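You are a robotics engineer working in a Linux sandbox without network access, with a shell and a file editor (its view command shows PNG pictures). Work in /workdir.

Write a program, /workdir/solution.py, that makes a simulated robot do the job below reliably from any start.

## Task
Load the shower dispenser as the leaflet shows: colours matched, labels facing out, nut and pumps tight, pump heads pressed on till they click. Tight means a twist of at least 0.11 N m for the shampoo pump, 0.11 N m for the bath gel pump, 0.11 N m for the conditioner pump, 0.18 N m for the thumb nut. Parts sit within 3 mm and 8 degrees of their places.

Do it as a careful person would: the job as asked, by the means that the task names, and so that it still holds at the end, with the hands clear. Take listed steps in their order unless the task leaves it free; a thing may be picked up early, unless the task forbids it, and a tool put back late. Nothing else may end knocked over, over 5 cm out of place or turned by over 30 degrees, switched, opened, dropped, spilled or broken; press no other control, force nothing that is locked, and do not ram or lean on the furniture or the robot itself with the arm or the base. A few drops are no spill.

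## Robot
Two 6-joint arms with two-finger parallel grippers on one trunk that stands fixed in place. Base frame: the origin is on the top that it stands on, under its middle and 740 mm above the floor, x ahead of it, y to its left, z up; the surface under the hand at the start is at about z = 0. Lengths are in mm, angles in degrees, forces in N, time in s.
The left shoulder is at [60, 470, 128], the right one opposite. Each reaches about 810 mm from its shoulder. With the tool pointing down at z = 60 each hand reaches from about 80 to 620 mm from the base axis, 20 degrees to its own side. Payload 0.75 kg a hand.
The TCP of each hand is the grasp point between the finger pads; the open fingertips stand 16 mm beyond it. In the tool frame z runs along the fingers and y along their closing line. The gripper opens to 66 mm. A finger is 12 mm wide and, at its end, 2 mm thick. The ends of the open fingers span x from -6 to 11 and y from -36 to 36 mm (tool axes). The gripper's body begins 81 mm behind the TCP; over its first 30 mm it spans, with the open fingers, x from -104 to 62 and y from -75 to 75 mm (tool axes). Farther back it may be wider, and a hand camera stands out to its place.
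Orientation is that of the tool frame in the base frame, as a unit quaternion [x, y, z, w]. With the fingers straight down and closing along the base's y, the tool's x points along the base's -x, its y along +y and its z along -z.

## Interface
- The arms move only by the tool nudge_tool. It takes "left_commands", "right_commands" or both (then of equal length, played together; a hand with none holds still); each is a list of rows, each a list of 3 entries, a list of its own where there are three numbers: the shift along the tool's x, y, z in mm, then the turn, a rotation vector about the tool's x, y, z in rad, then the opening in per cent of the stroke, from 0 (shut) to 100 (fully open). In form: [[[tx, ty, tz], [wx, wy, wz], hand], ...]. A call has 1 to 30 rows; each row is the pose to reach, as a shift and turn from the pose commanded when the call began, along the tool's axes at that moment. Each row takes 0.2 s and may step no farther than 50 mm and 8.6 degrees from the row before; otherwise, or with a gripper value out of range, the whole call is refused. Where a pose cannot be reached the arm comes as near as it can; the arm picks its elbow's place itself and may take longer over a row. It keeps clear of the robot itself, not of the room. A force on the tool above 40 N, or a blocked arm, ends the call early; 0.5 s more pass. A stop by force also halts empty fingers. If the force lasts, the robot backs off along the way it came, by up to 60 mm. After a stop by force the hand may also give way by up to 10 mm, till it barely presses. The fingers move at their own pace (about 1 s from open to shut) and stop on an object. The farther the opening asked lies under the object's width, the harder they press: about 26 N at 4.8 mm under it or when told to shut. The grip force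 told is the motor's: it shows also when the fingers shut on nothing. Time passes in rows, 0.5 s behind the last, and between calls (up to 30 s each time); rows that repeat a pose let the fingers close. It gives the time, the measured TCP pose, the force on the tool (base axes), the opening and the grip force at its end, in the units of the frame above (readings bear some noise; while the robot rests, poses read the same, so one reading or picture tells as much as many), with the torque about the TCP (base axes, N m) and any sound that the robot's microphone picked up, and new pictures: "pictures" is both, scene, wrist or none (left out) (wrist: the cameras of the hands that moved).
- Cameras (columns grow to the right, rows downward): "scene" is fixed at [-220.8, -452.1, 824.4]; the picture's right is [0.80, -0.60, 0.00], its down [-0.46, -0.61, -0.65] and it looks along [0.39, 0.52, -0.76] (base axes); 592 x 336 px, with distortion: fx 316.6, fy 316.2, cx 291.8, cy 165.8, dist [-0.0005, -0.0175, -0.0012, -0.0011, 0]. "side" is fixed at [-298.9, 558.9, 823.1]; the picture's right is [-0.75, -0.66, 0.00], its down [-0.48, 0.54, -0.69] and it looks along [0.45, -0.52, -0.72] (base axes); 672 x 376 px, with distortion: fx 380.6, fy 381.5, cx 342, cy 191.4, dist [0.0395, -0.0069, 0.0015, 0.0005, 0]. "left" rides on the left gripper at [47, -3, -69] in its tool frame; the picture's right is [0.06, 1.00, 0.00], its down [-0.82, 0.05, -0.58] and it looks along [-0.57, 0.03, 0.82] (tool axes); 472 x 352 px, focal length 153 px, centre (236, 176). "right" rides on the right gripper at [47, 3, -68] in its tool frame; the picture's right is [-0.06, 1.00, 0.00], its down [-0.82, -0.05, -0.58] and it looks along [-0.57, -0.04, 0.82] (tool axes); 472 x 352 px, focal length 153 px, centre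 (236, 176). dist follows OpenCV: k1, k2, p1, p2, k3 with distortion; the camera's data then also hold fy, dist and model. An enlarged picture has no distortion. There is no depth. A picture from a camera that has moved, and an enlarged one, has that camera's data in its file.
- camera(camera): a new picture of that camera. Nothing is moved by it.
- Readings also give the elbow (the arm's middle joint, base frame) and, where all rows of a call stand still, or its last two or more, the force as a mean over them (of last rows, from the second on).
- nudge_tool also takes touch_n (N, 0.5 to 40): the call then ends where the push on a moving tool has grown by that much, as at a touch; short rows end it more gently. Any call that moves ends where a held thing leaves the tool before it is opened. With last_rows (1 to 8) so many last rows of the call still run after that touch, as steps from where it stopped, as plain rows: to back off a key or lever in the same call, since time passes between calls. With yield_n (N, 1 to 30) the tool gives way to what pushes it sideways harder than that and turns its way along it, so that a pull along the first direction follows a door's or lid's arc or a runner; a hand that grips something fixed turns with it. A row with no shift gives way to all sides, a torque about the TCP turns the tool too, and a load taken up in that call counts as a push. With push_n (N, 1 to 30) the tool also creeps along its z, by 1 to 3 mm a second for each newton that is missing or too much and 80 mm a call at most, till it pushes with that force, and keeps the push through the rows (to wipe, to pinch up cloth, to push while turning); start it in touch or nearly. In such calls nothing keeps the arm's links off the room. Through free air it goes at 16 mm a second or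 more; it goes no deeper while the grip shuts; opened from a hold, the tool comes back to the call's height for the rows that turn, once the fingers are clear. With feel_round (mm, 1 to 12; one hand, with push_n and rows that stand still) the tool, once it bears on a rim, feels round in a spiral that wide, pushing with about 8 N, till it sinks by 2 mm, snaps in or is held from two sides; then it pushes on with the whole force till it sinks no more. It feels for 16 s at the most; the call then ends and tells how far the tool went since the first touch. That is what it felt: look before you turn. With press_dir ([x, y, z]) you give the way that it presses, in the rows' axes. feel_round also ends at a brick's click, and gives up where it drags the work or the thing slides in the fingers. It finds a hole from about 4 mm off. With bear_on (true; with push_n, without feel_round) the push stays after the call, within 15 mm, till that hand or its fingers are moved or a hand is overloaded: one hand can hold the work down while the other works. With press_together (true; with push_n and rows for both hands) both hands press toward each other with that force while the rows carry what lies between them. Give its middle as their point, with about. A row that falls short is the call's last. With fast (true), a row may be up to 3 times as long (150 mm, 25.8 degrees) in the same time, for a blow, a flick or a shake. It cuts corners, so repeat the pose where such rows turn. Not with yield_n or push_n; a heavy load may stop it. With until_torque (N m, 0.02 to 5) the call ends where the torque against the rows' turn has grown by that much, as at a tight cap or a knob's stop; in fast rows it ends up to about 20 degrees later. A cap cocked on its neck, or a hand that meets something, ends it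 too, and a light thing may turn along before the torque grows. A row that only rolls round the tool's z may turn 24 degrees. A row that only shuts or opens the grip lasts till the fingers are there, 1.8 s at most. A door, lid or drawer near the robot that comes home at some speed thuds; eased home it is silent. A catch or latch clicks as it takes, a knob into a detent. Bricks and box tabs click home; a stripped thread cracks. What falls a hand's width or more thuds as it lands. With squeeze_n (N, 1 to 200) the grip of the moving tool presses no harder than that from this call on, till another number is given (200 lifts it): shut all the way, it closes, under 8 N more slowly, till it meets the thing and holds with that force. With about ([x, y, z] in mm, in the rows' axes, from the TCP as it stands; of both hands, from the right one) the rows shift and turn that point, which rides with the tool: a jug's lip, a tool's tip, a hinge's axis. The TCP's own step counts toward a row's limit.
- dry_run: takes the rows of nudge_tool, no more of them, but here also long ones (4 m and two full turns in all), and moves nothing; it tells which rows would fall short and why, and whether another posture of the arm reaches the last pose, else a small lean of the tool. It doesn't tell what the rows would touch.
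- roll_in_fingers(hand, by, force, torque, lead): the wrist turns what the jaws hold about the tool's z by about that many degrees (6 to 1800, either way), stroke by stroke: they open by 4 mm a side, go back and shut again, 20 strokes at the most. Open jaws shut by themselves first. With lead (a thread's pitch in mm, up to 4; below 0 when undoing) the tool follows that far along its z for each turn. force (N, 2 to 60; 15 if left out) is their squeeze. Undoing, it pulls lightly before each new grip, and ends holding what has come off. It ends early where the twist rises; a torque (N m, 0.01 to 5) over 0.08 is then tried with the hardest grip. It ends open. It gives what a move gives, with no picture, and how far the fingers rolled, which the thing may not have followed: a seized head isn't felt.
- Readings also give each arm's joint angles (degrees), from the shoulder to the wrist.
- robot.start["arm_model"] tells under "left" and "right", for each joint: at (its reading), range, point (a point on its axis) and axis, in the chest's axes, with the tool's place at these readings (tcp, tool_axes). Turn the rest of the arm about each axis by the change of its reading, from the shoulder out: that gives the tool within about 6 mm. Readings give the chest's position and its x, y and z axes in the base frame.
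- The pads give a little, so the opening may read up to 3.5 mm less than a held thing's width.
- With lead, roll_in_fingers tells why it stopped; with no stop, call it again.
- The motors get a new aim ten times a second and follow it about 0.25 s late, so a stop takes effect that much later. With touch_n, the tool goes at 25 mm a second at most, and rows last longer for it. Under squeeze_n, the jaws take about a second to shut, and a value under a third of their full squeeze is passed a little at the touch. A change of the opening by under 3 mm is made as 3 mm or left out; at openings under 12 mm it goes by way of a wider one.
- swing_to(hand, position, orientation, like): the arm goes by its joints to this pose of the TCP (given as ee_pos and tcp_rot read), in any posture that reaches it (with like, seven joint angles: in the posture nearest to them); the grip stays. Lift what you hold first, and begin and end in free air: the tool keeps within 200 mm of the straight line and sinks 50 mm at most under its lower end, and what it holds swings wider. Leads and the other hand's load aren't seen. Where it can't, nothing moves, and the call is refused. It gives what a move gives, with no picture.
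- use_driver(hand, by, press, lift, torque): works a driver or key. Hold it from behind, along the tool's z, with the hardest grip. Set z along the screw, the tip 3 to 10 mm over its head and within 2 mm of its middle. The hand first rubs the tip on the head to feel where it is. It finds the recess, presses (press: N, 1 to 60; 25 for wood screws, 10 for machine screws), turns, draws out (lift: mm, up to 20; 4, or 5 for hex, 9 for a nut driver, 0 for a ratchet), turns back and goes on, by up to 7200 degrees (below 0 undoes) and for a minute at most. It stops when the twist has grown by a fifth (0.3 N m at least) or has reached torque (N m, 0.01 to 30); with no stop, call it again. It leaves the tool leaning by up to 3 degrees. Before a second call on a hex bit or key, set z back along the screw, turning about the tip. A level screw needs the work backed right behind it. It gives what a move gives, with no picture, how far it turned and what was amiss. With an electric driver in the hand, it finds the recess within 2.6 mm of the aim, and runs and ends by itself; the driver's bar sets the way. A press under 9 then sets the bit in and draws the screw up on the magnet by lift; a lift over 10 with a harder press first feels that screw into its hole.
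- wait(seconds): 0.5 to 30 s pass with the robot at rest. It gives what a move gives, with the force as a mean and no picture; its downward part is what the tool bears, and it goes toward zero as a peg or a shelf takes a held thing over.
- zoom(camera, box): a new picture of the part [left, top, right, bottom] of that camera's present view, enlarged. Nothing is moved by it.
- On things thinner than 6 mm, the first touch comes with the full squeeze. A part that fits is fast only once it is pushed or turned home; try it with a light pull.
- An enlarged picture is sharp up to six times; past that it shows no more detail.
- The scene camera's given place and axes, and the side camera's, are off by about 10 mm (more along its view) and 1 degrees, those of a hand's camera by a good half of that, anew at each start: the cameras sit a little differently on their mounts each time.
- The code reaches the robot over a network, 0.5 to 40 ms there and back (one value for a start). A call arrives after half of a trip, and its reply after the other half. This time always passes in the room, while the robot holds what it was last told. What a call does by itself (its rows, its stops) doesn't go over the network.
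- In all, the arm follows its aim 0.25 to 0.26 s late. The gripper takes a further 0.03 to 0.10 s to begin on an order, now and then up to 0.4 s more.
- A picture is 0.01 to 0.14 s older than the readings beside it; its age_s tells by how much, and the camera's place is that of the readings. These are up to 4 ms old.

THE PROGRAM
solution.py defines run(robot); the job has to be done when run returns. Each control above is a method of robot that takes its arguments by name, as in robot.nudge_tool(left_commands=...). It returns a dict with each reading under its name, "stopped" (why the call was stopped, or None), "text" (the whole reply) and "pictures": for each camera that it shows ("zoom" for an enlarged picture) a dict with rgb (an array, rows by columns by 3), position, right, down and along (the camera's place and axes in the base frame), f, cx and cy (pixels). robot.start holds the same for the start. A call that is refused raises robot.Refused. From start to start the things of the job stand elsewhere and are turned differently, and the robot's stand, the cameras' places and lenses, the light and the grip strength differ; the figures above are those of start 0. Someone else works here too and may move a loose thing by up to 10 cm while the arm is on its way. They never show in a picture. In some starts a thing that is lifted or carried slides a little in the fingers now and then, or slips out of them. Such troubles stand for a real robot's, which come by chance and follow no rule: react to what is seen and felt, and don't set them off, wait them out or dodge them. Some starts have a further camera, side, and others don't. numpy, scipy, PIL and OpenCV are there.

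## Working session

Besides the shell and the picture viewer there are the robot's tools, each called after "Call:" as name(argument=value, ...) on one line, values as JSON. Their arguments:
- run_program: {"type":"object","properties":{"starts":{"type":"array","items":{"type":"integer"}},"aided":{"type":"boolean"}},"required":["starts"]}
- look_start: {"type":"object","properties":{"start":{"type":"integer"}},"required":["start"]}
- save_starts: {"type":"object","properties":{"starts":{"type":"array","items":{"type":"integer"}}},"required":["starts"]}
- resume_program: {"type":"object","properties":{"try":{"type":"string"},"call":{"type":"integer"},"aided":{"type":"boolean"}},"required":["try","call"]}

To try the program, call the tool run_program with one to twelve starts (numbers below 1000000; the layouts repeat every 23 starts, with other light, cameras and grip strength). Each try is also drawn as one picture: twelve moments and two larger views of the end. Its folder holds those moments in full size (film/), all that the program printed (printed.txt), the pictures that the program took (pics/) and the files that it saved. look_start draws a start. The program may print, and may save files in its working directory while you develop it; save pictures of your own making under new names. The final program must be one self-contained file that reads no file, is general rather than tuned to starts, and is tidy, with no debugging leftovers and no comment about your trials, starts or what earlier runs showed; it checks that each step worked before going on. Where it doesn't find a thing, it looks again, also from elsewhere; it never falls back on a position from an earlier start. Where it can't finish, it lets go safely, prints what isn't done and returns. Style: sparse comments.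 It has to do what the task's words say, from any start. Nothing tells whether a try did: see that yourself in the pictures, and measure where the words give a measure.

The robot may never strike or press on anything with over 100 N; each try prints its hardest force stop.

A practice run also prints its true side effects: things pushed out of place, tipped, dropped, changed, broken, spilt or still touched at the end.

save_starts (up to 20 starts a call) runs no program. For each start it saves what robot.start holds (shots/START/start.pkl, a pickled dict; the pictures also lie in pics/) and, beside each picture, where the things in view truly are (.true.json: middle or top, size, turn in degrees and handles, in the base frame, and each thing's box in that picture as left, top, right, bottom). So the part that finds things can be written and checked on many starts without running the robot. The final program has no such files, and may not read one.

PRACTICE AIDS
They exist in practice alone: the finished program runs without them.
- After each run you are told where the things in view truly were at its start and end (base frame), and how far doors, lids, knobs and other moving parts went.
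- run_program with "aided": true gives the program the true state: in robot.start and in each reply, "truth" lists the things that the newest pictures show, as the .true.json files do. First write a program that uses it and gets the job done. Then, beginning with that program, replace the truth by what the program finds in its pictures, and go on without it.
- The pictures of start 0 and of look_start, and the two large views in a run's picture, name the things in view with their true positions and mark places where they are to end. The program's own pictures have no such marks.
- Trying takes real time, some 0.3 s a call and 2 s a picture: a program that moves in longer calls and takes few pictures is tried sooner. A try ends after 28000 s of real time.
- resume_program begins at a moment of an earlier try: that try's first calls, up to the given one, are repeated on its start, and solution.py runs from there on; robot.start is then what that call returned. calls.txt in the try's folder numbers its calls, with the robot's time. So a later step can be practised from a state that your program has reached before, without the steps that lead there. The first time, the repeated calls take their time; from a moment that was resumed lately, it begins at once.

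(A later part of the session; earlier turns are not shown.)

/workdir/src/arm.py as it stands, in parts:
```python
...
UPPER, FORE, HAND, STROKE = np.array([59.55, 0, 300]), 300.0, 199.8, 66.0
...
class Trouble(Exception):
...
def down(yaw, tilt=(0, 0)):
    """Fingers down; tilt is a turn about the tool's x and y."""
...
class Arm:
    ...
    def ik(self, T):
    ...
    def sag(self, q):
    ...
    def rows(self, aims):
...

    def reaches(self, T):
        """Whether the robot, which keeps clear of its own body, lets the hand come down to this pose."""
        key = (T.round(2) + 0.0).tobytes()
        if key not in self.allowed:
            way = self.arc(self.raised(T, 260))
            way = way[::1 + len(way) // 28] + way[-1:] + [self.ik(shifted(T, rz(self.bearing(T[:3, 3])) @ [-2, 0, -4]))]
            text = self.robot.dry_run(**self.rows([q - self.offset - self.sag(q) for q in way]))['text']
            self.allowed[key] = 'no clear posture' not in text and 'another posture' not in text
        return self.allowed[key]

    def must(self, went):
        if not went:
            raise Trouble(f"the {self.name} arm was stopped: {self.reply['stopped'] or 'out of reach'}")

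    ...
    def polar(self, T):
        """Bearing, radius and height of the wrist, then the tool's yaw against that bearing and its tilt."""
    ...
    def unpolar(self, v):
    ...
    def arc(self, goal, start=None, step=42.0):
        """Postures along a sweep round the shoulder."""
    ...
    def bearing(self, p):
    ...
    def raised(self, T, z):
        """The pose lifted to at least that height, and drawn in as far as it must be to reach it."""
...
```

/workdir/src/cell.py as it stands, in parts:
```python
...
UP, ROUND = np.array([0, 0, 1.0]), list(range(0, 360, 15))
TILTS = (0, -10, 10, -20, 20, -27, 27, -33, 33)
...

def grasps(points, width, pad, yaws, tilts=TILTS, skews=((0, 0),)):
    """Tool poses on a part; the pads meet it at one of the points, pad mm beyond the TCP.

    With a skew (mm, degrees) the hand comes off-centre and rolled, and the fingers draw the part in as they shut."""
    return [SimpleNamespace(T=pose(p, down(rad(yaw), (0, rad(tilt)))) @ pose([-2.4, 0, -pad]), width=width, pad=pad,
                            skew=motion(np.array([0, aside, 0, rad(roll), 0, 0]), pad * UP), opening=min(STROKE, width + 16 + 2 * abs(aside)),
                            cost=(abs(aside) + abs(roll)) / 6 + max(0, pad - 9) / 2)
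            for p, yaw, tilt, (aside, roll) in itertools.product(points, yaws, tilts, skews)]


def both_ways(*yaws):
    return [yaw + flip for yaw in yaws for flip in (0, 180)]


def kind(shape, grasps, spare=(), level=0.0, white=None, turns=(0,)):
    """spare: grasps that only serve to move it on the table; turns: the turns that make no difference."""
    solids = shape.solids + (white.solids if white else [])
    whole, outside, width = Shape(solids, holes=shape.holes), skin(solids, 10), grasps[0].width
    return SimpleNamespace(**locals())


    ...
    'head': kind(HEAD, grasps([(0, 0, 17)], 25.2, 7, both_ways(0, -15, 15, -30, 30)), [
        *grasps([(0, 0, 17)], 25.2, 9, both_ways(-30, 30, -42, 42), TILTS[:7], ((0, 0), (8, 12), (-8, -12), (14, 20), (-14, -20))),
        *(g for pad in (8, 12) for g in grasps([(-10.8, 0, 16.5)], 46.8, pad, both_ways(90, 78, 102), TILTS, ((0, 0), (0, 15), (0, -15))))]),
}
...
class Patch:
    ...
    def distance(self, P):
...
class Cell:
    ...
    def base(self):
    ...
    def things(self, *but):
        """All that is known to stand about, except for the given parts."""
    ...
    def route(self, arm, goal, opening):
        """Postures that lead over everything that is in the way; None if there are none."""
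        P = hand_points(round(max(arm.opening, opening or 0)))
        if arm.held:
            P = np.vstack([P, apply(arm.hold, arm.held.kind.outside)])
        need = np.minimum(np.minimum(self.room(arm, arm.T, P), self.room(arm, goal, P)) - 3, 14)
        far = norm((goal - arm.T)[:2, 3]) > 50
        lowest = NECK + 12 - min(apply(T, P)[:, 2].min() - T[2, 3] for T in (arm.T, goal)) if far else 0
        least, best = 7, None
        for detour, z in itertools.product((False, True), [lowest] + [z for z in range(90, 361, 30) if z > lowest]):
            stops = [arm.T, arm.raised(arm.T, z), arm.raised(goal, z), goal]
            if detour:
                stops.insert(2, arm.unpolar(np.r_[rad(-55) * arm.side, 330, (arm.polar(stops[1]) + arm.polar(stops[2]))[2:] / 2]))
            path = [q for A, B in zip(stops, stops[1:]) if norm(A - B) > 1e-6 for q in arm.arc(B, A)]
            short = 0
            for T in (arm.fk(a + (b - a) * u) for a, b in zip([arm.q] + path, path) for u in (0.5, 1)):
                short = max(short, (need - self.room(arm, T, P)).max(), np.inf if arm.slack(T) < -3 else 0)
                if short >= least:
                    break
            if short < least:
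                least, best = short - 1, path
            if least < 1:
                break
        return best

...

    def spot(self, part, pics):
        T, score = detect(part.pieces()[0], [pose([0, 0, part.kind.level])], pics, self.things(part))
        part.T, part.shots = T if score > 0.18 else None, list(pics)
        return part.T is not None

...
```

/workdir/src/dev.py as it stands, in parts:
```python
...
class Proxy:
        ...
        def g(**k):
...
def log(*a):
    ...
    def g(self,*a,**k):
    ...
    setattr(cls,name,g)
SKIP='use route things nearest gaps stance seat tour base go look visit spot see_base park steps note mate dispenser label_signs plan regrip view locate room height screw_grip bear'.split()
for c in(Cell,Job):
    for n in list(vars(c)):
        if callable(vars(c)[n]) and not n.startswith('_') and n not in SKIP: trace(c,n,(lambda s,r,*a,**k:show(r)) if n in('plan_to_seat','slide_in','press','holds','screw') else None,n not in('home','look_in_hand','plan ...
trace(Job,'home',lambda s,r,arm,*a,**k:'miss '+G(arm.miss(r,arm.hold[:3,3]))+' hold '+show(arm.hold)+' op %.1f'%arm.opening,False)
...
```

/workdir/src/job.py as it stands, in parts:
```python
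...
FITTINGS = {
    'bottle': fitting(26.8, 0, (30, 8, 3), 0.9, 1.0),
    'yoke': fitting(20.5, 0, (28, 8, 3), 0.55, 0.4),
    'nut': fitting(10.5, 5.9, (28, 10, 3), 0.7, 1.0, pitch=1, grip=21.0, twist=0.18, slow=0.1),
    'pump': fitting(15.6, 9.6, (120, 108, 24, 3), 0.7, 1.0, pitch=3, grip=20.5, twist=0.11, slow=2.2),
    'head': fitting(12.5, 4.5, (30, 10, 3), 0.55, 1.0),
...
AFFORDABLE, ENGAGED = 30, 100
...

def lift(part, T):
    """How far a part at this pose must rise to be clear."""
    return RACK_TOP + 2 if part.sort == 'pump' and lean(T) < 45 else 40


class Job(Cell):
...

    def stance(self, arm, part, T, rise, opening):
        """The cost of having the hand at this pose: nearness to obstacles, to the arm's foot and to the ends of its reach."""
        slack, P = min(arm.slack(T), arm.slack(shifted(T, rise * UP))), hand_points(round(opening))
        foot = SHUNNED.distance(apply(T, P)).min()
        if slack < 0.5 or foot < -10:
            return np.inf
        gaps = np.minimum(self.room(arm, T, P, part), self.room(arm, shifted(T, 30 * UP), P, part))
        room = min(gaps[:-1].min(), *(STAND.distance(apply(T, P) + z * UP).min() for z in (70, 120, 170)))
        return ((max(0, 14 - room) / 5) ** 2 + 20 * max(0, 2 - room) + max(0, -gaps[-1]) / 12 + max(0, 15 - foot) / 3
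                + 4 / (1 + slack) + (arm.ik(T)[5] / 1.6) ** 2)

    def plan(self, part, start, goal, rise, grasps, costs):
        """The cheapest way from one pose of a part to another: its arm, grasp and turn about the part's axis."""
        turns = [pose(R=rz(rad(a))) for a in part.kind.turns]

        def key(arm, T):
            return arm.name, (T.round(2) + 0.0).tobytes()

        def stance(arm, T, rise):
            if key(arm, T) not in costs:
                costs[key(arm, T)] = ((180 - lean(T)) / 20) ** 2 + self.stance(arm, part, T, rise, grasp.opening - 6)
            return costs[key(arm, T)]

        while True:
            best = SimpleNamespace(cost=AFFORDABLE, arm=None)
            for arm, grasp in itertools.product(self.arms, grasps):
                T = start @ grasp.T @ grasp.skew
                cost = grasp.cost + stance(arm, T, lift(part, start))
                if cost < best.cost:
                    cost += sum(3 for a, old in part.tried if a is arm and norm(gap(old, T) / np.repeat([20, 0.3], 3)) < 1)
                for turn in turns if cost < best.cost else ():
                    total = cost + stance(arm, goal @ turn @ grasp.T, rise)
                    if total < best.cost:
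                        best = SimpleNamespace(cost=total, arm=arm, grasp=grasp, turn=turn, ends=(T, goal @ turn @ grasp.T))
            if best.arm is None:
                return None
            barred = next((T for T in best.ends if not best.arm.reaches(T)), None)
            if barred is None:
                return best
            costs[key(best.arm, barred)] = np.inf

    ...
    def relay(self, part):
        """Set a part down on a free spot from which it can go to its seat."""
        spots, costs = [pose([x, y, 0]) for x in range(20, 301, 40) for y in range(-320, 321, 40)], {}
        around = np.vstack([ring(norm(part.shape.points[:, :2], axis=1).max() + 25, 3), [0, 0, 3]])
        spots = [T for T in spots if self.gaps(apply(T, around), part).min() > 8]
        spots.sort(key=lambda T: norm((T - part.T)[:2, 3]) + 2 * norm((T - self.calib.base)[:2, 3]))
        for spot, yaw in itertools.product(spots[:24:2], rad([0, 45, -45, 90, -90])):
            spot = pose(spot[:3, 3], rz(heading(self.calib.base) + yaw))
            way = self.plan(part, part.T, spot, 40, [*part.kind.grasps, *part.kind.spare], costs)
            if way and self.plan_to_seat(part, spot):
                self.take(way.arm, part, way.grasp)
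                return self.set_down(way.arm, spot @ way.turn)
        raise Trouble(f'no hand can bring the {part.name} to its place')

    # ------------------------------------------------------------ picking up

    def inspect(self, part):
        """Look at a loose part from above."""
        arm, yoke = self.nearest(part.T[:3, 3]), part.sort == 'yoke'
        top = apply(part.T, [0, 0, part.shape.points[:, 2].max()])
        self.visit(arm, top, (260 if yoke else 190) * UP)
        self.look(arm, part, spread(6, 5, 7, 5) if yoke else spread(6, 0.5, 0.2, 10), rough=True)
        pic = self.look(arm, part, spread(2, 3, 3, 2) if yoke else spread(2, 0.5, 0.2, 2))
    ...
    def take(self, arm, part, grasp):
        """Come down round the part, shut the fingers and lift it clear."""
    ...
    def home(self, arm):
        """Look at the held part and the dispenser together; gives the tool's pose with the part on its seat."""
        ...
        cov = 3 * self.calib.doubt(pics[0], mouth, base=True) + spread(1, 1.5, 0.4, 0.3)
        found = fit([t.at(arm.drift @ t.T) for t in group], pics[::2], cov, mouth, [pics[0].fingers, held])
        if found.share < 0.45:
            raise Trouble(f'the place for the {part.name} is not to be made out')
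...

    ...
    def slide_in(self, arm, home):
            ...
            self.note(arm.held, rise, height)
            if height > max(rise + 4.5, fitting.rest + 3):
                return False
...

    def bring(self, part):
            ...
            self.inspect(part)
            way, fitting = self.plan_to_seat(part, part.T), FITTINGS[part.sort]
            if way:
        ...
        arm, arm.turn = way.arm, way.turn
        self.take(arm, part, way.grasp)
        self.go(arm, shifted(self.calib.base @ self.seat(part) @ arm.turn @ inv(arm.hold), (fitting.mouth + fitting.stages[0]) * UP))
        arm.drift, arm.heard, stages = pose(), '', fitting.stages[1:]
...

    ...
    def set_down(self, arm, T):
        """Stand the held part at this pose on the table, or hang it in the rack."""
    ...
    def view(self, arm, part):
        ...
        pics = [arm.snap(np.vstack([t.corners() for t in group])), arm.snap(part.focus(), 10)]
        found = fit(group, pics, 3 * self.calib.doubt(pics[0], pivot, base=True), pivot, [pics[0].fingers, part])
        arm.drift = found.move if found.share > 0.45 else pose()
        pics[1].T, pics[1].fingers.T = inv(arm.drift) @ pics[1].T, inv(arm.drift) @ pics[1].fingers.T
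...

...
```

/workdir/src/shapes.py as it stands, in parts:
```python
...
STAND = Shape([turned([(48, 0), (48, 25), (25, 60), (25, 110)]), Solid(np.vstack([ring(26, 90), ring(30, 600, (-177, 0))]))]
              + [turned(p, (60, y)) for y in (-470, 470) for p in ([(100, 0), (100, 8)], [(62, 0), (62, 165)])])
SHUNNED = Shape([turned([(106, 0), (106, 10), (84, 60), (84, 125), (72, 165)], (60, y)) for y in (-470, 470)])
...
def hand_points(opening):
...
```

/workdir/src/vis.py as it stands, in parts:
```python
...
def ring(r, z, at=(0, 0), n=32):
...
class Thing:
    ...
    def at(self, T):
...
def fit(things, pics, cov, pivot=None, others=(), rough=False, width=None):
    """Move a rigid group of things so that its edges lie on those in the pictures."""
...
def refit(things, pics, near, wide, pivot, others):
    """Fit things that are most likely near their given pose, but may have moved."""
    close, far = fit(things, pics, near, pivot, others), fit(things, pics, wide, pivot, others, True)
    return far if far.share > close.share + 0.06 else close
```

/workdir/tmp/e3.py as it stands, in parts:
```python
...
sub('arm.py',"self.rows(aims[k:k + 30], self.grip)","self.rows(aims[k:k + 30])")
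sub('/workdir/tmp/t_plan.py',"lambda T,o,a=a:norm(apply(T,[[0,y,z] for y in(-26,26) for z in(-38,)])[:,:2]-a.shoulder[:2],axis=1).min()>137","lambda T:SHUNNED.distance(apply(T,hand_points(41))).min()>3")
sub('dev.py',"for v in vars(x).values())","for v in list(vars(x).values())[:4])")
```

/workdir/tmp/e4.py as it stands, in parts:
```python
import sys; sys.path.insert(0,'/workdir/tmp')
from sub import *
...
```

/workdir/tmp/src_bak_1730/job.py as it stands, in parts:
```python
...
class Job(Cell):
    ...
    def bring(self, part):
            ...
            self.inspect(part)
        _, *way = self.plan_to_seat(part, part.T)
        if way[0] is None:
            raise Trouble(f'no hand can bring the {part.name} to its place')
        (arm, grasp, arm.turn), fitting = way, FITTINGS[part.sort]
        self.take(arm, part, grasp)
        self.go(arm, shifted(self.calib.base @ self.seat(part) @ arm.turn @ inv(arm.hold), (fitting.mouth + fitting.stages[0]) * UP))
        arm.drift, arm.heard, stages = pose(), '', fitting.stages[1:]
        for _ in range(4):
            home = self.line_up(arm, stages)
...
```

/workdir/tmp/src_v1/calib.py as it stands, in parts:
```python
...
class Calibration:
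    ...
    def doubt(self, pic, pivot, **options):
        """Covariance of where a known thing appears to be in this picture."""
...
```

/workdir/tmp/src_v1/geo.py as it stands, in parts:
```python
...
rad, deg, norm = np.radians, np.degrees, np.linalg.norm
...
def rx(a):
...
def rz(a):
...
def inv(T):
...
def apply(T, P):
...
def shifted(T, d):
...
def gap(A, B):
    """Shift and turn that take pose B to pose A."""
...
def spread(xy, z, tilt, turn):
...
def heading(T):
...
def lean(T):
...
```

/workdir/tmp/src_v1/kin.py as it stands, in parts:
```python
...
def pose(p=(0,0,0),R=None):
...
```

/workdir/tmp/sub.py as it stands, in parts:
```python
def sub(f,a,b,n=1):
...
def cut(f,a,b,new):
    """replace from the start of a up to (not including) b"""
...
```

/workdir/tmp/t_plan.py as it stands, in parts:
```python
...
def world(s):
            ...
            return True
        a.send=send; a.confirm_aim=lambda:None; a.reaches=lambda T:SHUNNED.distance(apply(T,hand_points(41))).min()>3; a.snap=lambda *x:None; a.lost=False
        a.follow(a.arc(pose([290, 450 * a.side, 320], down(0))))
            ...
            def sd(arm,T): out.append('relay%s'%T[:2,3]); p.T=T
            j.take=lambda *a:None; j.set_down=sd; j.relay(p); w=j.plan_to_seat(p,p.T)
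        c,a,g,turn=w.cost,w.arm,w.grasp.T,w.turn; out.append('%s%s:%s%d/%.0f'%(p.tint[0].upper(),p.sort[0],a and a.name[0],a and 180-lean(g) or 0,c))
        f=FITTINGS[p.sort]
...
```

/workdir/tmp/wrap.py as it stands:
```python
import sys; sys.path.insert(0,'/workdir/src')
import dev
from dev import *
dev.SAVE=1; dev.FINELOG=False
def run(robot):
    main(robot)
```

```bash
cd /workdir; cp -r src tmp/src_bak_2000; cat > tmp/e5.py <<'E'
import sys; sys.path.insert(0,'/workdir/tmp')
from sub import *
# ---- arm: rehearsal
cut('arm.py','    def reaches(self, T):','    def must(',
'''    def rehearse(self, path):
        """What the robot, which keeps clear of its own body, says to these postures."""
        return self.robot.dry_run(**self.rows([q - self.offset - self.sag(q) for q in path[::-1 - len(path) // 30][::-1]]))['text']

    def reaches(self, T):
        """Whether the hand can come down to this pose, by way of a swing close to the shoulder."""
        key = (T.round(2) + 0.0).tobytes()
        if key not in self.allowed:
            hubs = [self.unpolar(np.r_[v[0], 280, 470, v[3], 0, 0]) for v in (self.polar(self.T), self.polar(T))]
            stops = [self.T, *hubs, self.raised(T, 260), T]
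            path = [q for A, B in zip(stops, stops[1:4]) for q in self.arc(B, A)]
            self.allowed[key] = 'posture' not in self.rehearse(path + [self.ik(shifted(T, rz(self.bearing(T[:3, 3])) @ [-2, 0, -4]))])
        return self.allowed[key]

''')
sub('arm.py',"stops = [self.T, *hubs, self.raised(T, 260), T]","stops = [self.T, *hubs, self.raised(T, 260)]")
sub('arm.py',"zip(stops, stops[1:4])","zip(stops, stops[1:])")
sub('cell.py','''            if short < least:
                least, best = short - 1, path''','''            if short < least and path and "robot's body" in arm.rehearse(path):
                short += 5
            if short < least:
                least, best = short - 1, path''')
# ---- grasps
cut('cell.py','def grasps(','def both_ways','''def grasps(points, width, pad, yaws, tilts=TILTS, skews=((0, 0),)):
    """Tool poses on a part; the pads meet it at one of the points, pad mm beyond the TCP.

    With a skew (mm, degrees) the hand is rolled and comes off-centre, and the fingers draw the part in as they shut."""
    return [SimpleNamespace(T=pose(p, down(rad(yaw), (0, rad(tilt))) @ rx(rad(roll))) @ pose([-2.4, 0, -pad]), width=width, pad=pad,
                            skew=pose(rz(rad(yaw)) @ [0, aside, 0]), opening=min(STROKE, width + 16 + 2 * abs(aside)),
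                            cost=(abs(aside) + abs(roll)) / 6 + max(0, pad - 10) / 2)
            for p, yaw, tilt, (aside, roll) in itertools.product(points, yaws, tilts, skews)]


''')
sub('cell.py',"25.2, 9, both_ways(-30, 30, -42, 42), TILTS[:7], ((0, 0), (8, 12), (-8, -12), (14, 20), (-14, -20))),",
 "25.2, 10, both_ways(-30, 30, -42, 42), TILTS[:7], ((0, 0), (8, 0), (-8, 0), (8, 12), (-8, -12), (15, 10), (-15, -10))),")
sub('cell.py',"((0, 0), (0, 15), (0, -15))","((0, 0), (0, 12), (0, -12))")
sub('job.py',"grasp.T @ grasp.skew\n        part.tried","grasp.skew @ grasp.T\n        part.tried")
# ---- planning
cut('job.py','    def stance(','    # ------------------------------------------------------------ picking up',
'''    def stance(self, arm, part, T, rise, opening):
        """The cost of having the hand at this pose: nearness to obstacles, to the arm's foot and to the ends of its reach."""
        slack, P = min(arm.slack(T), arm.slack(shifted(T, rise * UP))), hand_points(round(opening))
        foot, sole = SHUNNED.distance(apply(T, P)).min(), apply(T, P)[:, 2].min() + 6 * (part.sort == 'yoke')
        if slack < 0.5 or foot < -10:
            return np.inf
        gaps = np.minimum(self.room(arm, T, P, part), self.room(arm, shifted(T, 30 * UP), P, part))
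        room = min(gaps[:-1].min(), *(STAND.distance(apply(T, P) + z * UP).min() for z in (70, 120, 170)))
        return ((max(0, 14 - room) / 5) ** 2 + 20 * max(0, 1.5 - min(room, sole)) + max(0, 5 - sole) + max(0, -gaps[-1]) / 12
                + max(0, 15 - foot) / 3 + 4 / (1 + slack) + (arm.ik(T)[5] / 1.6) ** 2)

    def plan(self, part, start, goals, rise, grasps, ceiling=AFFORDABLE):
        """The cheapest way from a pose of a part to one of the goals, given as (cost, pose): its arm, grasp and goal."""
        costs = {}

        def key(arm, T):
            return arm.name, (T.round(2) + 0.0).tobytes()

        def stance(arm, T, rise, limit):
            slant = ((180 - lean(T)) / 20) ** 2
            if slant < min(limit, 11) and key(arm, T) not in costs:
                costs[key(arm, T)] = slant + self.stance(arm, part, T, rise, grasp.opening - 6)
            return costs.get(key(arm, T), np.inf)

        start = shifted(start, UP * (part.kind.level - start[2, 3]) * (part.sort != 'yoke' and not fallen(start)))
        while True:
            best = SimpleNamespace(cost=ceiling, arm=None)
            for grasp, arm in itertools.product(grasps, self.arms):
                T = start @ grasp.skew @ grasp.T
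                cost = grasp.cost + stance(arm, T, lift(part, start), best.cost - grasp.cost)
                if cost < best.cost:
                    cost += sum(3 for a, old in part.tried if a is arm and norm(gap(old, T) / np.repeat([20, 0.3], 3)) < 1)
                for extra, goal in goals if cost < best.cost else ():
                    total = cost + extra + stance(arm, goal @ grasp.T, rise, best.cost - cost - extra)
                    if total < best.cost:
                        best = SimpleNamespace(cost=total, arm=arm, grasp=grasp, goal=goal, ends=(T, goal @ grasp.T))
            if best.arm is None:
                return None
            barred = next((T for T in best.ends if not best.arm.reaches(T)), None)
            if barred is None:
                return best
            costs[key(best.arm, barred)] = np.inf

    def plan_to_seat(self, part, start, ceiling=AFFORDABLE):
        fitting, seat = FITTINGS[part.sort], self.calib.base @ self.seat(part)
        goals = [(0, seat @ pose(R=rz(rad(a)))) for a in part.kind.turns]
        return self.plan(part, start, goals, fitting.mouth + fitting.stages[0], part.kind.grasps, ceiling)

    def free_spots(self, part):
        """Places on the table for a part, as (cost, pose); roomy ones near it and near the base are cheapest."""
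        around = np.vstack([ring(norm(part.shape.points[:, :2], axis=1).max() + 20, 3), [0, 0, 3]])
        spots = []
        for p in itertools.product(range(20, 301, 40), range(-320, 321, 40), [0]):
            room = min(self.gaps(around + p, part).min(), STAND.distance(around + p, 80).min() - 40)
            if room > 8:
                spots.append((max(0, 40 - room) / 8 + (norm(p - part.T[:3, 3]) + norm(p - self.calib.base[:3, 3])) / 300, p))
        spots.sort()
        return [(cost + abs(yaw), pose(p, rz(heading(self.calib.base) + yaw)))
                for cost, p in spots[:4] + spots[4:28:4] for yaw in rad([0, 45, -45, 90, -90])]

    def relay(self, part):
        """Set a part down on a free spot from which it can go to its seat; False if there is none."""
        goals = self.free_spots(part)
        for _ in range(12):
            way = self.plan(part, part.T, goals, 40, part.kind.grasps + part.kind.spare)
            if way is None:
                break
            if self.plan_to_seat(part, way.goal, AFFORDABLE / 2):
                self.take(way.arm, part, way.grasp)
                self.set_down(way.arm, way.goal)
                return True
            goals = [g for g in goals if g[1] is not way.goal]
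        return False

''')
sub('job.py','''def lift(part, T):''','''def fallen(T):
    return lean(T) > 45


def lift(part, T):''')
sub('job.py',"part.sort == 'pump' and lean(T) < 45","part.sort == 'pump' and not fallen(T)")
cut('job.py',"            way, fitting = self.plan_to_seat","        self.take(arm, part, way.grasp)\n        self.go",
'''            way = self.plan_to_seat(part, part.T)
            if way or part.sort == 'pump' or not self.relay(part):
                break
        way, fitting = way or self.plan_to_seat(part, part.T, 3 * AFFORDABLE), FITTINGS[part.sort]
        if way is None:
            raise Trouble(f'no hand can bring the {part.name} to its place')
        arm, arm.turn = way.arm, inv(self.calib.base @ self.seat(part)) @ way.goal
''')
sub('cell.py',"def kind(shape, grasps, spare=(), level","def kind(shape, grasps, spare=[], level")
sub('cell.py',"def kind(shape, grasps, spare=[], level","def kind(shape, grasps, spare=(), level")
sub('job.py',"part.kind.grasps + part.kind.spare","[*part.kind.grasps, *part.kind.spare]")
# ---- slide_in, view, home
sub('job.py',"max(rise + 4.5, fitting.rest + 3)","max(rise + 4.5, fitting.rest + min(6, 0.6 * (fitting.mouth - fitting.rest)))")
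sub('job.py',"""        found = fit([t.at(arm.drift @ t.T) for t in group], pics[::2], cov, mouth, [pics[0].fingers, held])
""","""        found = refit([t.at(arm.drift @ t.T) for t in group], pics[::2], cov, cov + spread(3, 3, 0.7, 0.5), mouth, [pics[0].fingers, held])
""")
sub('job.py',"""        found = fit(group, pics, 3 * self.calib.doubt(pics[0], pivot, base=True), pivot, [pics[0].fingers, part])
""","""        cov = 3 * self.calib.doubt(pics[0], pivot, base=True) + spread(0.7, 1, 0.3, 0.2)
        found = refit(group, pics, cov, cov + spread(3, 3, 0.7, 0.5), pivot, [pics[0].fingers, part])
""")
sub('vis.py','''    close, far = fit(things, pics, near, pivot, others), fit(things, pics, wide, pivot, others, True)
''','''    close = fit(things, pics, near, pivot, others)
    far = close if close.share > 0.92 else fit(things, pics, wide, pivot, others, True)
''')
# ---- no sightings in the leaflet
sub('cell.py',"pics, self.things(part))\n        part.T, part.shots","pics, self.things(part), self.on_table)\n        part.T, part.shots")
sub('cell.py','''    def spot(self, part, pics):''','''    def on_table(self, T):
        """Rules out what is seen in the leaflet or far off."""
        x, y, _ = apply(inv(self.calib.base), T[:3, 3])
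        return -330 < x < 230 and abs(y) < 560

    def spot(self, part, pics):''')
sub('dev.py',"'slide_in','press','holds','screw'","'slide_in','press','draw_up','screw','relay'")
sub('dev.py',"screw_grip bear'","screw_grip bear on_table free_spots stroke'")
sub('/workdir/tmp/t_plan.py',"a.reaches=lambda T","a.rehearse=lambda p:''; a.reaches=lambda T")
sub('/workdir/tmp/t_plan.py',"w.grasp.T,w.turn;","w.grasp.T,inv(j.calib.base@j.seat(p))@w.goal;")
sub('/workdir/tmp/t_plan.py',"j.take=lambda *a:None;","j.take=lambda a,p,g:out.append('[skew%s l%.0f w%.0f]'%(g.skew[:2,3].round(),180-lean(g.T),g.width));")
E
python tmp/e5.py && (python tmp/t_plan.py 0 1 2 3 4 5 6 7 8 9 10 11 > tmp/p1.txt & python tmp/t_plan.py 12 13 14 15 16 17 18 19 20 21 22 > tmp/p2.txt; wait; cat tmp/p1.txt tmp/p2.txt)
```

```text
Traceback (most recent call last):
  File "/workdir/tmp/e5.py", line 44, in <module>
    cut('job.py','    def stance(','    # ------------------------------------------------------------ picking up',
    ~~~^^^^^^^^^^^^^^^^^^^^^^^^^^^^^^^^^^^^^^^^^^^^^^^^^^^^^^^^^^^^^^^^^^^^^^^^^^^^^^^^^^^^^^^^^^^^^^^^^^^^^^^^^^^^
  File "/workdir/tmp/sub.py", line 7, in cut
    s=open(f).read(); assert s.count(a)==1,(f,a[:70],s.count(a)); i=s.index(a); k=s.index(b,i+1) if b else len(s); open(f,'w').write(s[:i]+new+s[k:])
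                             ^^^^^^^^^^^^^
AssertionError: ('/workdir/src/job.py', '    def stance(', 2)
```

```bash
cd /workdir; cp tmp/src_bak_2000/*.py src/; sed -i "s/^cut('job.py','    def stance(',/cut('job.py','    def stance(self',/" tmp/e5.py; python tmp/e5.py && (python tmp/t_plan.py 0 1 2 3 4 5 6 7 8 9 10 11 > tmp/p1.txt 2>&1 & python tmp/t_plan.py 12 13 14 15 16 17 18 19 20 21 22 > tmp/p2.txt 2>&1; wait; cat tmp/p1.txt tmp/p2.txt)
```

```text
0 Pb:l0/1 Ob:l0/4 Gb:l0/1 By:l0/4 Bn:l0/14 Gp:r27/16 Op:r19/14 Pp:r0/9 Gh:r26/6 Oh:r10/2 Ph:r10/2 18s
1 Pb:l19/3 Ob:l0/4 Gb:l0/0 By:l0/4 Bn:r0/8 Gp:r10/11 Op:r0/9 Pp:r0/9 Gh:r10/2 Oh:r0/8 Ph:r0/1 16s
2 Pb:l19/3 Ob:l0/4 Gb:l0/0 By:l0/4 Bn:r0/8 Gp:r10/11 Op:r0/9 Pp:r0/9 Gh:r0/1 [skew[0. 0.] l27 w47] relay[  60. -240.] Oh:r0/1 Ph:r10/2 20s
3 Pb:l19/2 Ob:l0/4 Gb:l0/0 By:l0/4 Bn:r0/8 Gp:r10/11 Op:r0/9 Pp:r0/9 Gh:r26/6 Oh:r10/2 Ph:r10/2 16s
4 Pb:l19/3 Ob:l0/4 Gb:l0/0 By:l0/4 Bn:r0/9 Gp:r10/11 Op:r0/9 Pp:r0/9 Gh:r0/1 Oh:r19/3 Ph:r10/2 16s
5 Pb:l0/0 Ob:l0/4 Gb:l0/0 By:l0/4 Bn:r0/9 Gp:r27/16 Op:r19/14 Pp:r0/9 Gh:r26/14 Oh:r10/2 Ph:l0/2 17s
6 Pb:l0/1 Ob:l0/4 Gb:l10/1 By:l0/4 Bn:r0/9 Gp:r27/16 Op:r19/14 Pp:r0/9 Gh:r32/11 Oh:r10/2 Ph:r0/1 16s
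7 Pb:l19/3 Ob:l0/4 Gb:l0/0 By:l0/4 Bn:r0/9 Gp:r10/11 Op:r0/9 Pp:r0/9 Gh:r0/1 Oh:r0/1 Ph:r0/1 16s
8 Pb:l19/2 Ob:l0/4 Gb:l0/1 By:l0/4 Bn:r0/8 Gp:r10/11 Op:r0/9 Pp:r0/9 Gh:r10/2 Oh:r0/1 Ph:r0/1 14s
9 Pb:l0/2 Ob:l0/4 Gb:l0/1 By:l0/4 Bn:r0/9 Gp:r19/14 Op:r0/10 Pp:r0/9 Gh:r10/2 Oh:r0/1 Ph:r0/1 16s
10 Pb:r0/0 Ob:r10/7 Gb:r0/0 By:r0/4 Bn:l0/8 Gp:l27/16 Op:l19/14 Pp:l0/9 Gh:r10/2 Oh:l10/3 Ph:l0/1 15s
11 Pb:l19/2 Ob:l10/7 Gb:l0/0 By:l0/4 Bn:r0/10 Gp:r10/11 Op:r0/9 Pp:r0/9 Gh:r0/1 Oh:r10/1 Ph:r10/3 17s
12 Pb:l19/3 Ob:l0/4 Gb:l0/0 By:l0/4 Bn:r0/8 Gp:r10/11 Op:r0/9 Pp:r0/9 Gh:r0/1 Oh:r10/2 Ph:r0/1 17s
13 Pb:l19/4 Ob:l0/4 Gb:l0/0 By:l0/4 Bn:r0/8 Gp:r10/11 Op:r0/9 Pp:r0/9 Gh:r10/3 Oh:r10/2 Ph:r10/2 17s
14 [skew[0. 0.] l10 w42] relay[220. 320.] Pb:l19/3 Ob:l0/4 Gb:l0/0 By:l0/4 Bn:r0/9 Gp:r10/11 Op:r0/9 Pp:r0/9 Gh:r10/2 [skew[0. 0.] l27 w47] relay[  60. -240.] Oh:r0/1 Ph:r0/1 20s
15 Pb:l19/4 Ob:l0/4 Gb:l0/0 By:l0/4 Bn:r0/12 Gp:r10/11 Op:r0/9 Pp:r0/9 Gh:r10/2 Oh:r0/1 Ph:r0/1 16s
16 Pb:l19/3 Ob:l0/4 Gb:l0/0 By:l0/4 Bn:r0/15 Gp:r10/11 Op:r0/9 Pp:r0/9 Gh:r0/1 Oh:r0/1 Ph:r0/2 16s
17 Pb:l19/2 Ob:l0/4 Gb:l0/0 By:l0/4 Bn:r0/8 Gp:r10/11 Op:r0/9 Pp:r0/9 Gh:r0/1 Oh:r26/5 Ph:r10/2 16s
18 Pb:l19/3 Ob:l0/4 Gb:l0/1 By:l0/4 Bn:r0/8 Gp:r10/11 Op:r0/9 Pp:r0/9 Gh:r0/1 Oh:r0/4 Ph:r10/2 15s
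19 Pb:l19/2 Ob:l0/4 Gb:l0/0 By:l0/4 Bn:r0/9 Gp:r10/11 Op:r0/9 Pp:r0/9 Gh:r0/6 Oh:r0/1 Ph:r0/1 15s
20 Pb:l19/4 Ob:l0/4 Gb:l0/0 By:l0/4 Bn:r0/8 Gp:r10/11 Op:r0/9 Pp:r0/9 Gh:r0/1 Oh:r0/1 Ph:r0/1 16s
21 Pb:l0/1 Ob:l0/4 Gb:l0/0 By:l0/4 Bn:l0/14 Gp:r27/16 Op:r19/14 Pp:r0/9 Gh:r27/6 Oh:r10/2 Ph:r0/1 17s
22 Pb:l0/1 Ob:l0/4 Gb:l0/0 By:l0/4 Bn:r0/17 Gp:r19/14 Op:r0/10 Pp:r0/9 Gh:r10/1 [skew[-10.  11.] l14 w25] relay[  20. -160.] Oh:r0/1 Ph:r0/1 18s
```

```bash
cd /workdir; cp tmp/wrap.py solution.py; cat > tmp/pumps.sh <<'E'
#!/bin/bash
for d in /workdir/runs/$1*; do echo "$(basename $d)"; awk '/> screw /{printf "   %s:", $5} /note draw_up/{printf " %s@%.0f", $5+0, $6} /note stroke/{printf " |%s", ($5+0>0?"T":"")} /< screw/{s=1} s&&/note measure/{s=0; gsub(/[\[\]]/," "); printf "  h=%s\n", $8}' $d/log.txt | cut -c1-220; done
E
df -h /workdir | tail -1; du -sh runs
```

```text
/dev/vda        252G   17G   65G  21% /
16G	runs
```

Call:
run_program(starts=[1,4,7,10,3,5], aided=true)

```text
start 1: the program ran to its end; ended at 1075 s after 1333 calls; force stops 0; side effects: none; picture: runs/042_start1/film.png
truly, at the start (base frame, mm): square shampoo bottle middle [191.0, 221.0, 63.0], turned -109.0 degrees; square bath gel bottle middle [259.0, 119.0, 63.0], turned -99.0 degrees; square conditioner bottle middle [303.0, 280.0, 63.0], turned -105.0 degrees; locking yoke middle [53.0, 175.0, 17.0], turned -95.0 degrees; thumb nut middle [27.0, -285.0, 8.0], turned -60.0 degrees; shampoo pump middle [220.0, -382.0, 79.0], turned -90.0 degrees; bath gel pump middle [220.0, -258.0, 79.0], turned -90.0 degrees; conditioner pump middle [220.0, -320.0, 79.0], turned -90.0 degrees; shampoo pump head middle [136.0, -288.0, 11.0], turned -71.0 degrees; bath gel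 pump head middle [138.0, -361.0, 11.0], turned -57.0 degrees; conditioner pump head middle [-4.0, -159.0, 11.0], turned -117.0 degrees
truly, at the end (base frame, mm): square shampoo bottle middle [160.0, 10.0, 71.0], turned -92.0 degrees; square bath gel bottle middle [160.0, -50.0, 71.0], turned -92.0 degrees; square conditioner bottle middle [160.0, -110.0, 71.0], turned -88.0 degrees; locking yoke middle [183.0, -49.0, 116.0], turned -89.0 degrees; thumb nut middle [212.0, -50.0, 126.0], turned -111.0 degrees; shampoo pump middle [160.0, 10.0, 85.0], turned -104.0 degrees; bath gel pump middle [160.0, -50.0, 85.0], turned -110.0 degrees; conditioner pump middle [160.0, -110.0, 85.0], turned -149.0 degrees; shampoo pump head middle [149.0, 10.0, 152.0], turned -90.0 degrees; bath gel pump head middle [149.0, -50.0, 152.0], turned -90.0 degrees; conditioner pump head middle [149.0, -110.0, 152.0], turned -89.0 degrees
ok real 1270 in calls 1129 19:53:24

start 4: the program ran to its end; ended at 1112 s after 1356 calls; force stops 0; side effects: none; picture: runs/042_start4/film.png
truly, at the start (base frame, mm): square shampoo bottle middle [302.0, 197.0, 63.0], turned -95.0 degrees; square bath gel bottle middle [179.0, 120.0, 63.0], turned -82.0 degrees; square conditioner bottle middle [215.0, 323.0, 63.0], turned -94.0 degrees; locking yoke middle [63.0, 221.0, 17.0], turned -64.0 degrees; thumb nut middle [60.0, -104.0, 8.0], turned -63.0 degrees; shampoo pump middle [220.0, -382.0, 79.0], turned -90.0 degrees; bath gel pump middle [220.0, -258.0, 79.0], turned -90.0 degrees; conditioner pump middle [220.0, -320.0, 79.0], turned -90.0 degrees; shampoo pump head middle [91.0, -293.0, 11.0], turned -69.0 degrees; bath gel pump head middle [5.0,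 -343.0, 11.0], turned -61.0 degrees; conditioner pump head middle [125.0, -193.0, 11.0], turned -118.0 degrees; leaflet middle [457.0, -84.0, 133.0], turned -75.0 degrees
truly, at the end (base frame, mm): square shampoo bottle middle [159.0, 10.0, 71.0], turned -89.0 degrees; square bath gel bottle middle [161.0, -49.0, 71.0], turned -90.0 degrees; square conditioner bottle middle [160.0, -110.0, 71.0], turned -92.0 degrees; locking yoke middle [182.0, -49.0, 116.0], turned -89.0 degrees; thumb nut middle [212.0, -50.0, 126.0], turned -83.0 degrees; shampoo pump middle [159.0, 10.0, 85.0], turned -108.0 degrees; bath gel pump middle [161.0, -49.0, 85.0], turned -137.0 degrees; conditioner pump middle [160.0, -110.0, 85.0], turned -93.0 degrees; shampoo pump head middle [149.0, 10.0, 152.0], turned -90.0 degrees; bath gel pump head middle [150.0, -49.0, 152.0], turned -90.0 degrees; conditioner pump head middle [149.0, -110.0, 152.0], turned -90.0 degrees
ok real 1502 in calls 1371 19:53:24

start 7: the program ran to its end; ended at 1171 s after 1462 calls; force stops 1, the hardest at 40 N; side effects: none; picture: runs/042_start7/film.png
truly, at the start (base frame, mm): square shampoo bottle middle [182.0, 196.0, 63.0], turned -72.0 degrees; square bath gel bottle middle [111.0, 126.0, 63.0], turned -88.0 degrees; square conditioner bottle middle [262.0, 213.0, 63.0], turned -81.0 degrees; locking yoke middle [-6.0, 184.0, 11.0], turned -94.0 degrees; thumb nut middle [4.0, -117.0, 8.0], turned -92.0 degrees; shampoo pump middle [220.0, -382.0, 79.0], turned -90.0 degrees; bath gel pump middle [220.0, -258.0, 79.0], turned -90.0 degrees; conditioner pump middle [220.0, -320.0, 79.0], turned -90.0 degrees; shampoo pump head middle [38.0, -187.0, 11.0],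 turned -95.0 degrees; bath gel pump head middle [12.0, -285.0, 11.0], turned -95.0 degrees; conditioner pump head middle [46.0, -235.0, 11.0], turned -97.0 degrees
truly, at the end (base frame, mm): square shampoo bottle middle [160.0, 10.0, 71.0], turned -91.0 degrees; square bath gel bottle middle [160.0, -50.0, 71.0], turned -92.0 degrees; square conditioner bottle middle [159.0, -111.0, 71.0], turned -90.0 degrees; locking yoke middle [183.0, -50.0, 116.0], turned -91.0 degrees; thumb nut middle [212.0, -50.0, 126.0], turned -123.0 degrees; shampoo pump middle [161.0, 10.0, 85.0], turned -92.0 degrees; bath gel pump middle [160.0, -50.0, 86.0], turned -50.0 degrees; conditioner pump middle [159.0, -111.0, 85.0], turned -150.0 degrees; shampoo pump head middle [150.0, 10.0, 152.0], turned -91.0 degrees; bath gel pump head middle [149.0, -50.0, 153.0], turned -91.0 degrees; conditioner pump head middle [148.0, -111.0, 152.0], turned -91.0 degrees
the bath gel pump is not where it was; trying again
the shampoo head is not where it was; trying again
ok real 1454 in calls 1316 19:53:46

start 10: the program ran to its end; ended at 443 s after 516 calls; force stops 0; side effects: none; picture: runs/042_start10/film.png
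truly, at the start (base frame, mm): square shampoo bottle middle [98.0, -320.0, 63.0], turned 116.0 degrees; square bath gel bottle middle [-29.0, -128.0, 63.0], turned 75.0 degrees; square conditioner bottle middle [-5.0, -273.0, 63.0], turned 124.0 degrees; locking yoke middle [231.0, -340.0, 17.0], turned 82.0 degrees; thumb nut middle [318.0, 40.0, 8.0], turned 126.0 degrees; shampoo pump middle [80.0, 282.0, 79.0], turned 90.0 degrees; bath gel pump middle [80.0, 158.0, 79.0], turned 90.0 degrees; conditioner pump middle [80.0, 220.0, 79.0], turned 90.0 degrees; shampoo pump head middle [246.0, 96.0, 11.0], turned 82.0 degrees; bath gel pump head middle [167.0, 251.0, 11.0], turned 88.0 degrees; conditioner pump head middle [204.0, 152.0, 11.0], turned 84.0 degrees
truly, at the end (base frame, mm): square shampoo bottle middle [139.0, -111.0, 71.0], turned 90.0 degrees; square bath gel bottle middle [140.0, -50.0, 71.0], turned 90.0 degrees; square conditioner bottle middle [140.0, 9.0, 71.0], turned 90.0 degrees; locking yoke middle [119.0, -50.0, 116.0], turned 90.0 degrees; thumb nut middle [185.0, -19.0, 9.0], turned 78.0 degrees; shampoo pump middle [80.0, 282.0, 79.0], turned 90.0 degrees; bath gel pump middle [80.0, 158.0, 79.0], turned 90.0 degrees; conditioner pump middle [80.0, 220.0, 79.0], turned 90.0 degrees; shampoo pump head middle [246.0, 96.0, 11.0], turned 82.0 degrees; bath gel pump head middle [167.0, 251.0, 11.0], turned 88.0 degrees; conditioner pump head middle [204.0, 152.0, 11.0], turned 84.0 degrees; leaflet middle [-228.0, -136.0, 133.0], turned 90.0 degrees
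the left arm was stopped: stopped in row 9 (left hand): the held thing left the tool; the commanded pose is now the measured one; trying again
the nut is not where it was; trying again
the nut is not where it was; trying again
the nut is not where it was; trying again
the nut is not where it was; trying again
the nut is not where it was; trying again
the nut is not where it was; trying again
the nut is not where it was; trying again
 g
    try: r=f(self,*a,**k)
           ~^^^^^^^^^^^^^
  File "/workdir/src/job.py", line 495, in do
    raise Trouble(f'the {part.name} could not be fitted')
arm.Trouble: the nut could not be fitted
 real 485 in calls 410 19:53:49

start 3: the program ran to its end; ended at 1147 s after 1392 calls; force stops 0; side effects: none; picture: runs/042_start3/film.png
truly, at the start (base frame, mm): square shampoo bottle middle [152.0, 173.0, 63.0], turned -119.0 degrees; square bath gel bottle middle [226.0, 123.0, 63.0], turned -98.0 degrees; square conditioner bottle middle [163.0, 255.0, 63.0], turned -66.0 degrees; locking yoke middle [50.0, 251.0, 16.0], turned -84.0 degrees; thumb nut middle [69.0, -159.0, 8.0], turned -102.0 degrees; shampoo pump middle [220.0, -382.0, 79.0], turned -90.0 degrees; bath gel pump middle [220.0, -258.0, 79.0], turned -90.0 degrees; conditioner pump middle [220.0, -320.0, 79.0], turned -90.0 degrees; shampoo pump head middle [76.0, -323.0, 11.0], turned -93.0 degrees; bath gel pump head middle [149.0, -317.0, 11.0], turned -95.0 degrees; conditioner pump head middle [149.0, -263.0, 11.0], turned -91.0 degrees
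truly, at the end (base frame, mm): square shampoo bottle middle [160.0, 10.0, 71.0], turned -89.0 degrees; square bath gel bottle middle [161.0, -49.0, 71.0], turned -90.0 degrees; square conditioner bottle middle [161.0, -109.0, 71.0], turned -91.0 degrees; locking yoke middle [182.0, -49.0, 116.0], turned -89.0 degrees; thumb nut middle [212.0, -50.0, 126.0], turned -124.0 degrees; shampoo pump middle [160.0, 10.0, 85.0], turned -122.0 degrees; bath gel pump middle [161.0, -49.0, 85.0], turned -128.0 degrees; conditioner pump middle [161.0, -109.0, 94.0], turned -43.0 degrees; shampoo pump head middle [76.0, -323.0, 11.0], turned -93.0 degrees; bath gel pump head middle [149.0, -317.0, 11.0], turned -95.0 degrees; conditioner pump head middle [149.0, -263.0, 11.0], turned -91.0 degrees; leaflet middle [396.0, 10.0, 133.0], turned -100.0 degrees
the conditioner pump is not on its seat; trying again
the conditioner pump is not on its seat; trying again
the conditioner pump is not on its seat; trying again
the conditioner pump is not on its seat; trying again
the right arm was stopped: stopped in row 7 (right hand): the held thing left the tool; the commanded pose is now the measured one; trying again
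the conditioner pump is not where it was; trying again
the conditioner pump is not where it was; trying again
the conditioner pump is not where it was; trying again
=f(self,*a,**k)
           ~^^^^^^^^^^^^^
  File "/workdir/src/job.py", line 495, in do
    raise Trouble(f'the {part.name} could not be fitted')
arm.Trouble: the conditioner pump could not be fitted
 real 1368 in calls 1211 19:53:24

start 5: the program ran to its end; ended at 1334 s after 1584 calls; force stops 0; side effects: none; picture: runs/042_start5/film.png
truly, at the start (base frame, mm): square shampoo bottle middle [285.0, 351.0, 63.0], turned -50.0 degrees; square bath gel bottle middle [190.0, 245.0, 63.0], turned -75.0 degrees; square conditioner bottle middle [199.0, 399.0, 63.0], turned -47.0 degrees; locking yoke middle [62.0, 183.0, 3.0], turned -88.0 degrees; thumb nut middle [11.0, -143.0, 8.0], turned -107.0 degrees; shampoo pump middle [220.0, -282.0, 79.0], turned -90.0 degrees; bath gel pump middle [220.0, -158.0, 79.0], turned -90.0 degrees; conditioner pump middle [220.0, -220.0, 79.0], turned -90.0 degrees; shampoo pump head middle [135.0, -214.0, 11.0], turned -60.0 degrees; bath gel pump head middle [45.0, -199.0, 11.0], turned -68.0 degrees; conditioner pump head middle [90.0, -84.0, 11.0], turned -58.0 degrees; leaflet middle [429.0, -74.0, 133.0], turned -73.0 degrees
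truly, at the end (base frame, mm): square shampoo bottle middle [160.0, 110.0, 71.0], turned -90.0 degrees; square bath gel bottle middle [160.0, 50.0, 71.0], turned -92.0 degrees; square conditioner bottle middle [161.0, -9.0, 71.0], turned -90.0 degrees; locking yoke middle [183.0, 50.0, 116.0], turned -90.0 degrees; thumb nut middle [212.0, 50.0, 126.0], turned -82.0 degrees; shampoo pump middle [160.0, 110.0, 85.0], turned -112.0 degrees; bath gel pump middle [160.0, 50.0, 85.0], turned -132.0 degrees; conditioner pump middle [161.0, -9.0, 85.0], turned -147.0 degrees; shampoo pump head middle [150.0, 111.0, 152.0], turned -90.0 degrees; bath gel pump head middle [149.0, 50.0, 152.0], turned -90.0 degrees; conditioner pump head middle [150.0, -9.0, 152.0], turned -90.0 degrees
the bath gel pump is not tight; trying again
the bath gel head is not where it was; trying again
ok real 1699 in calls 1568 19:53:24
```

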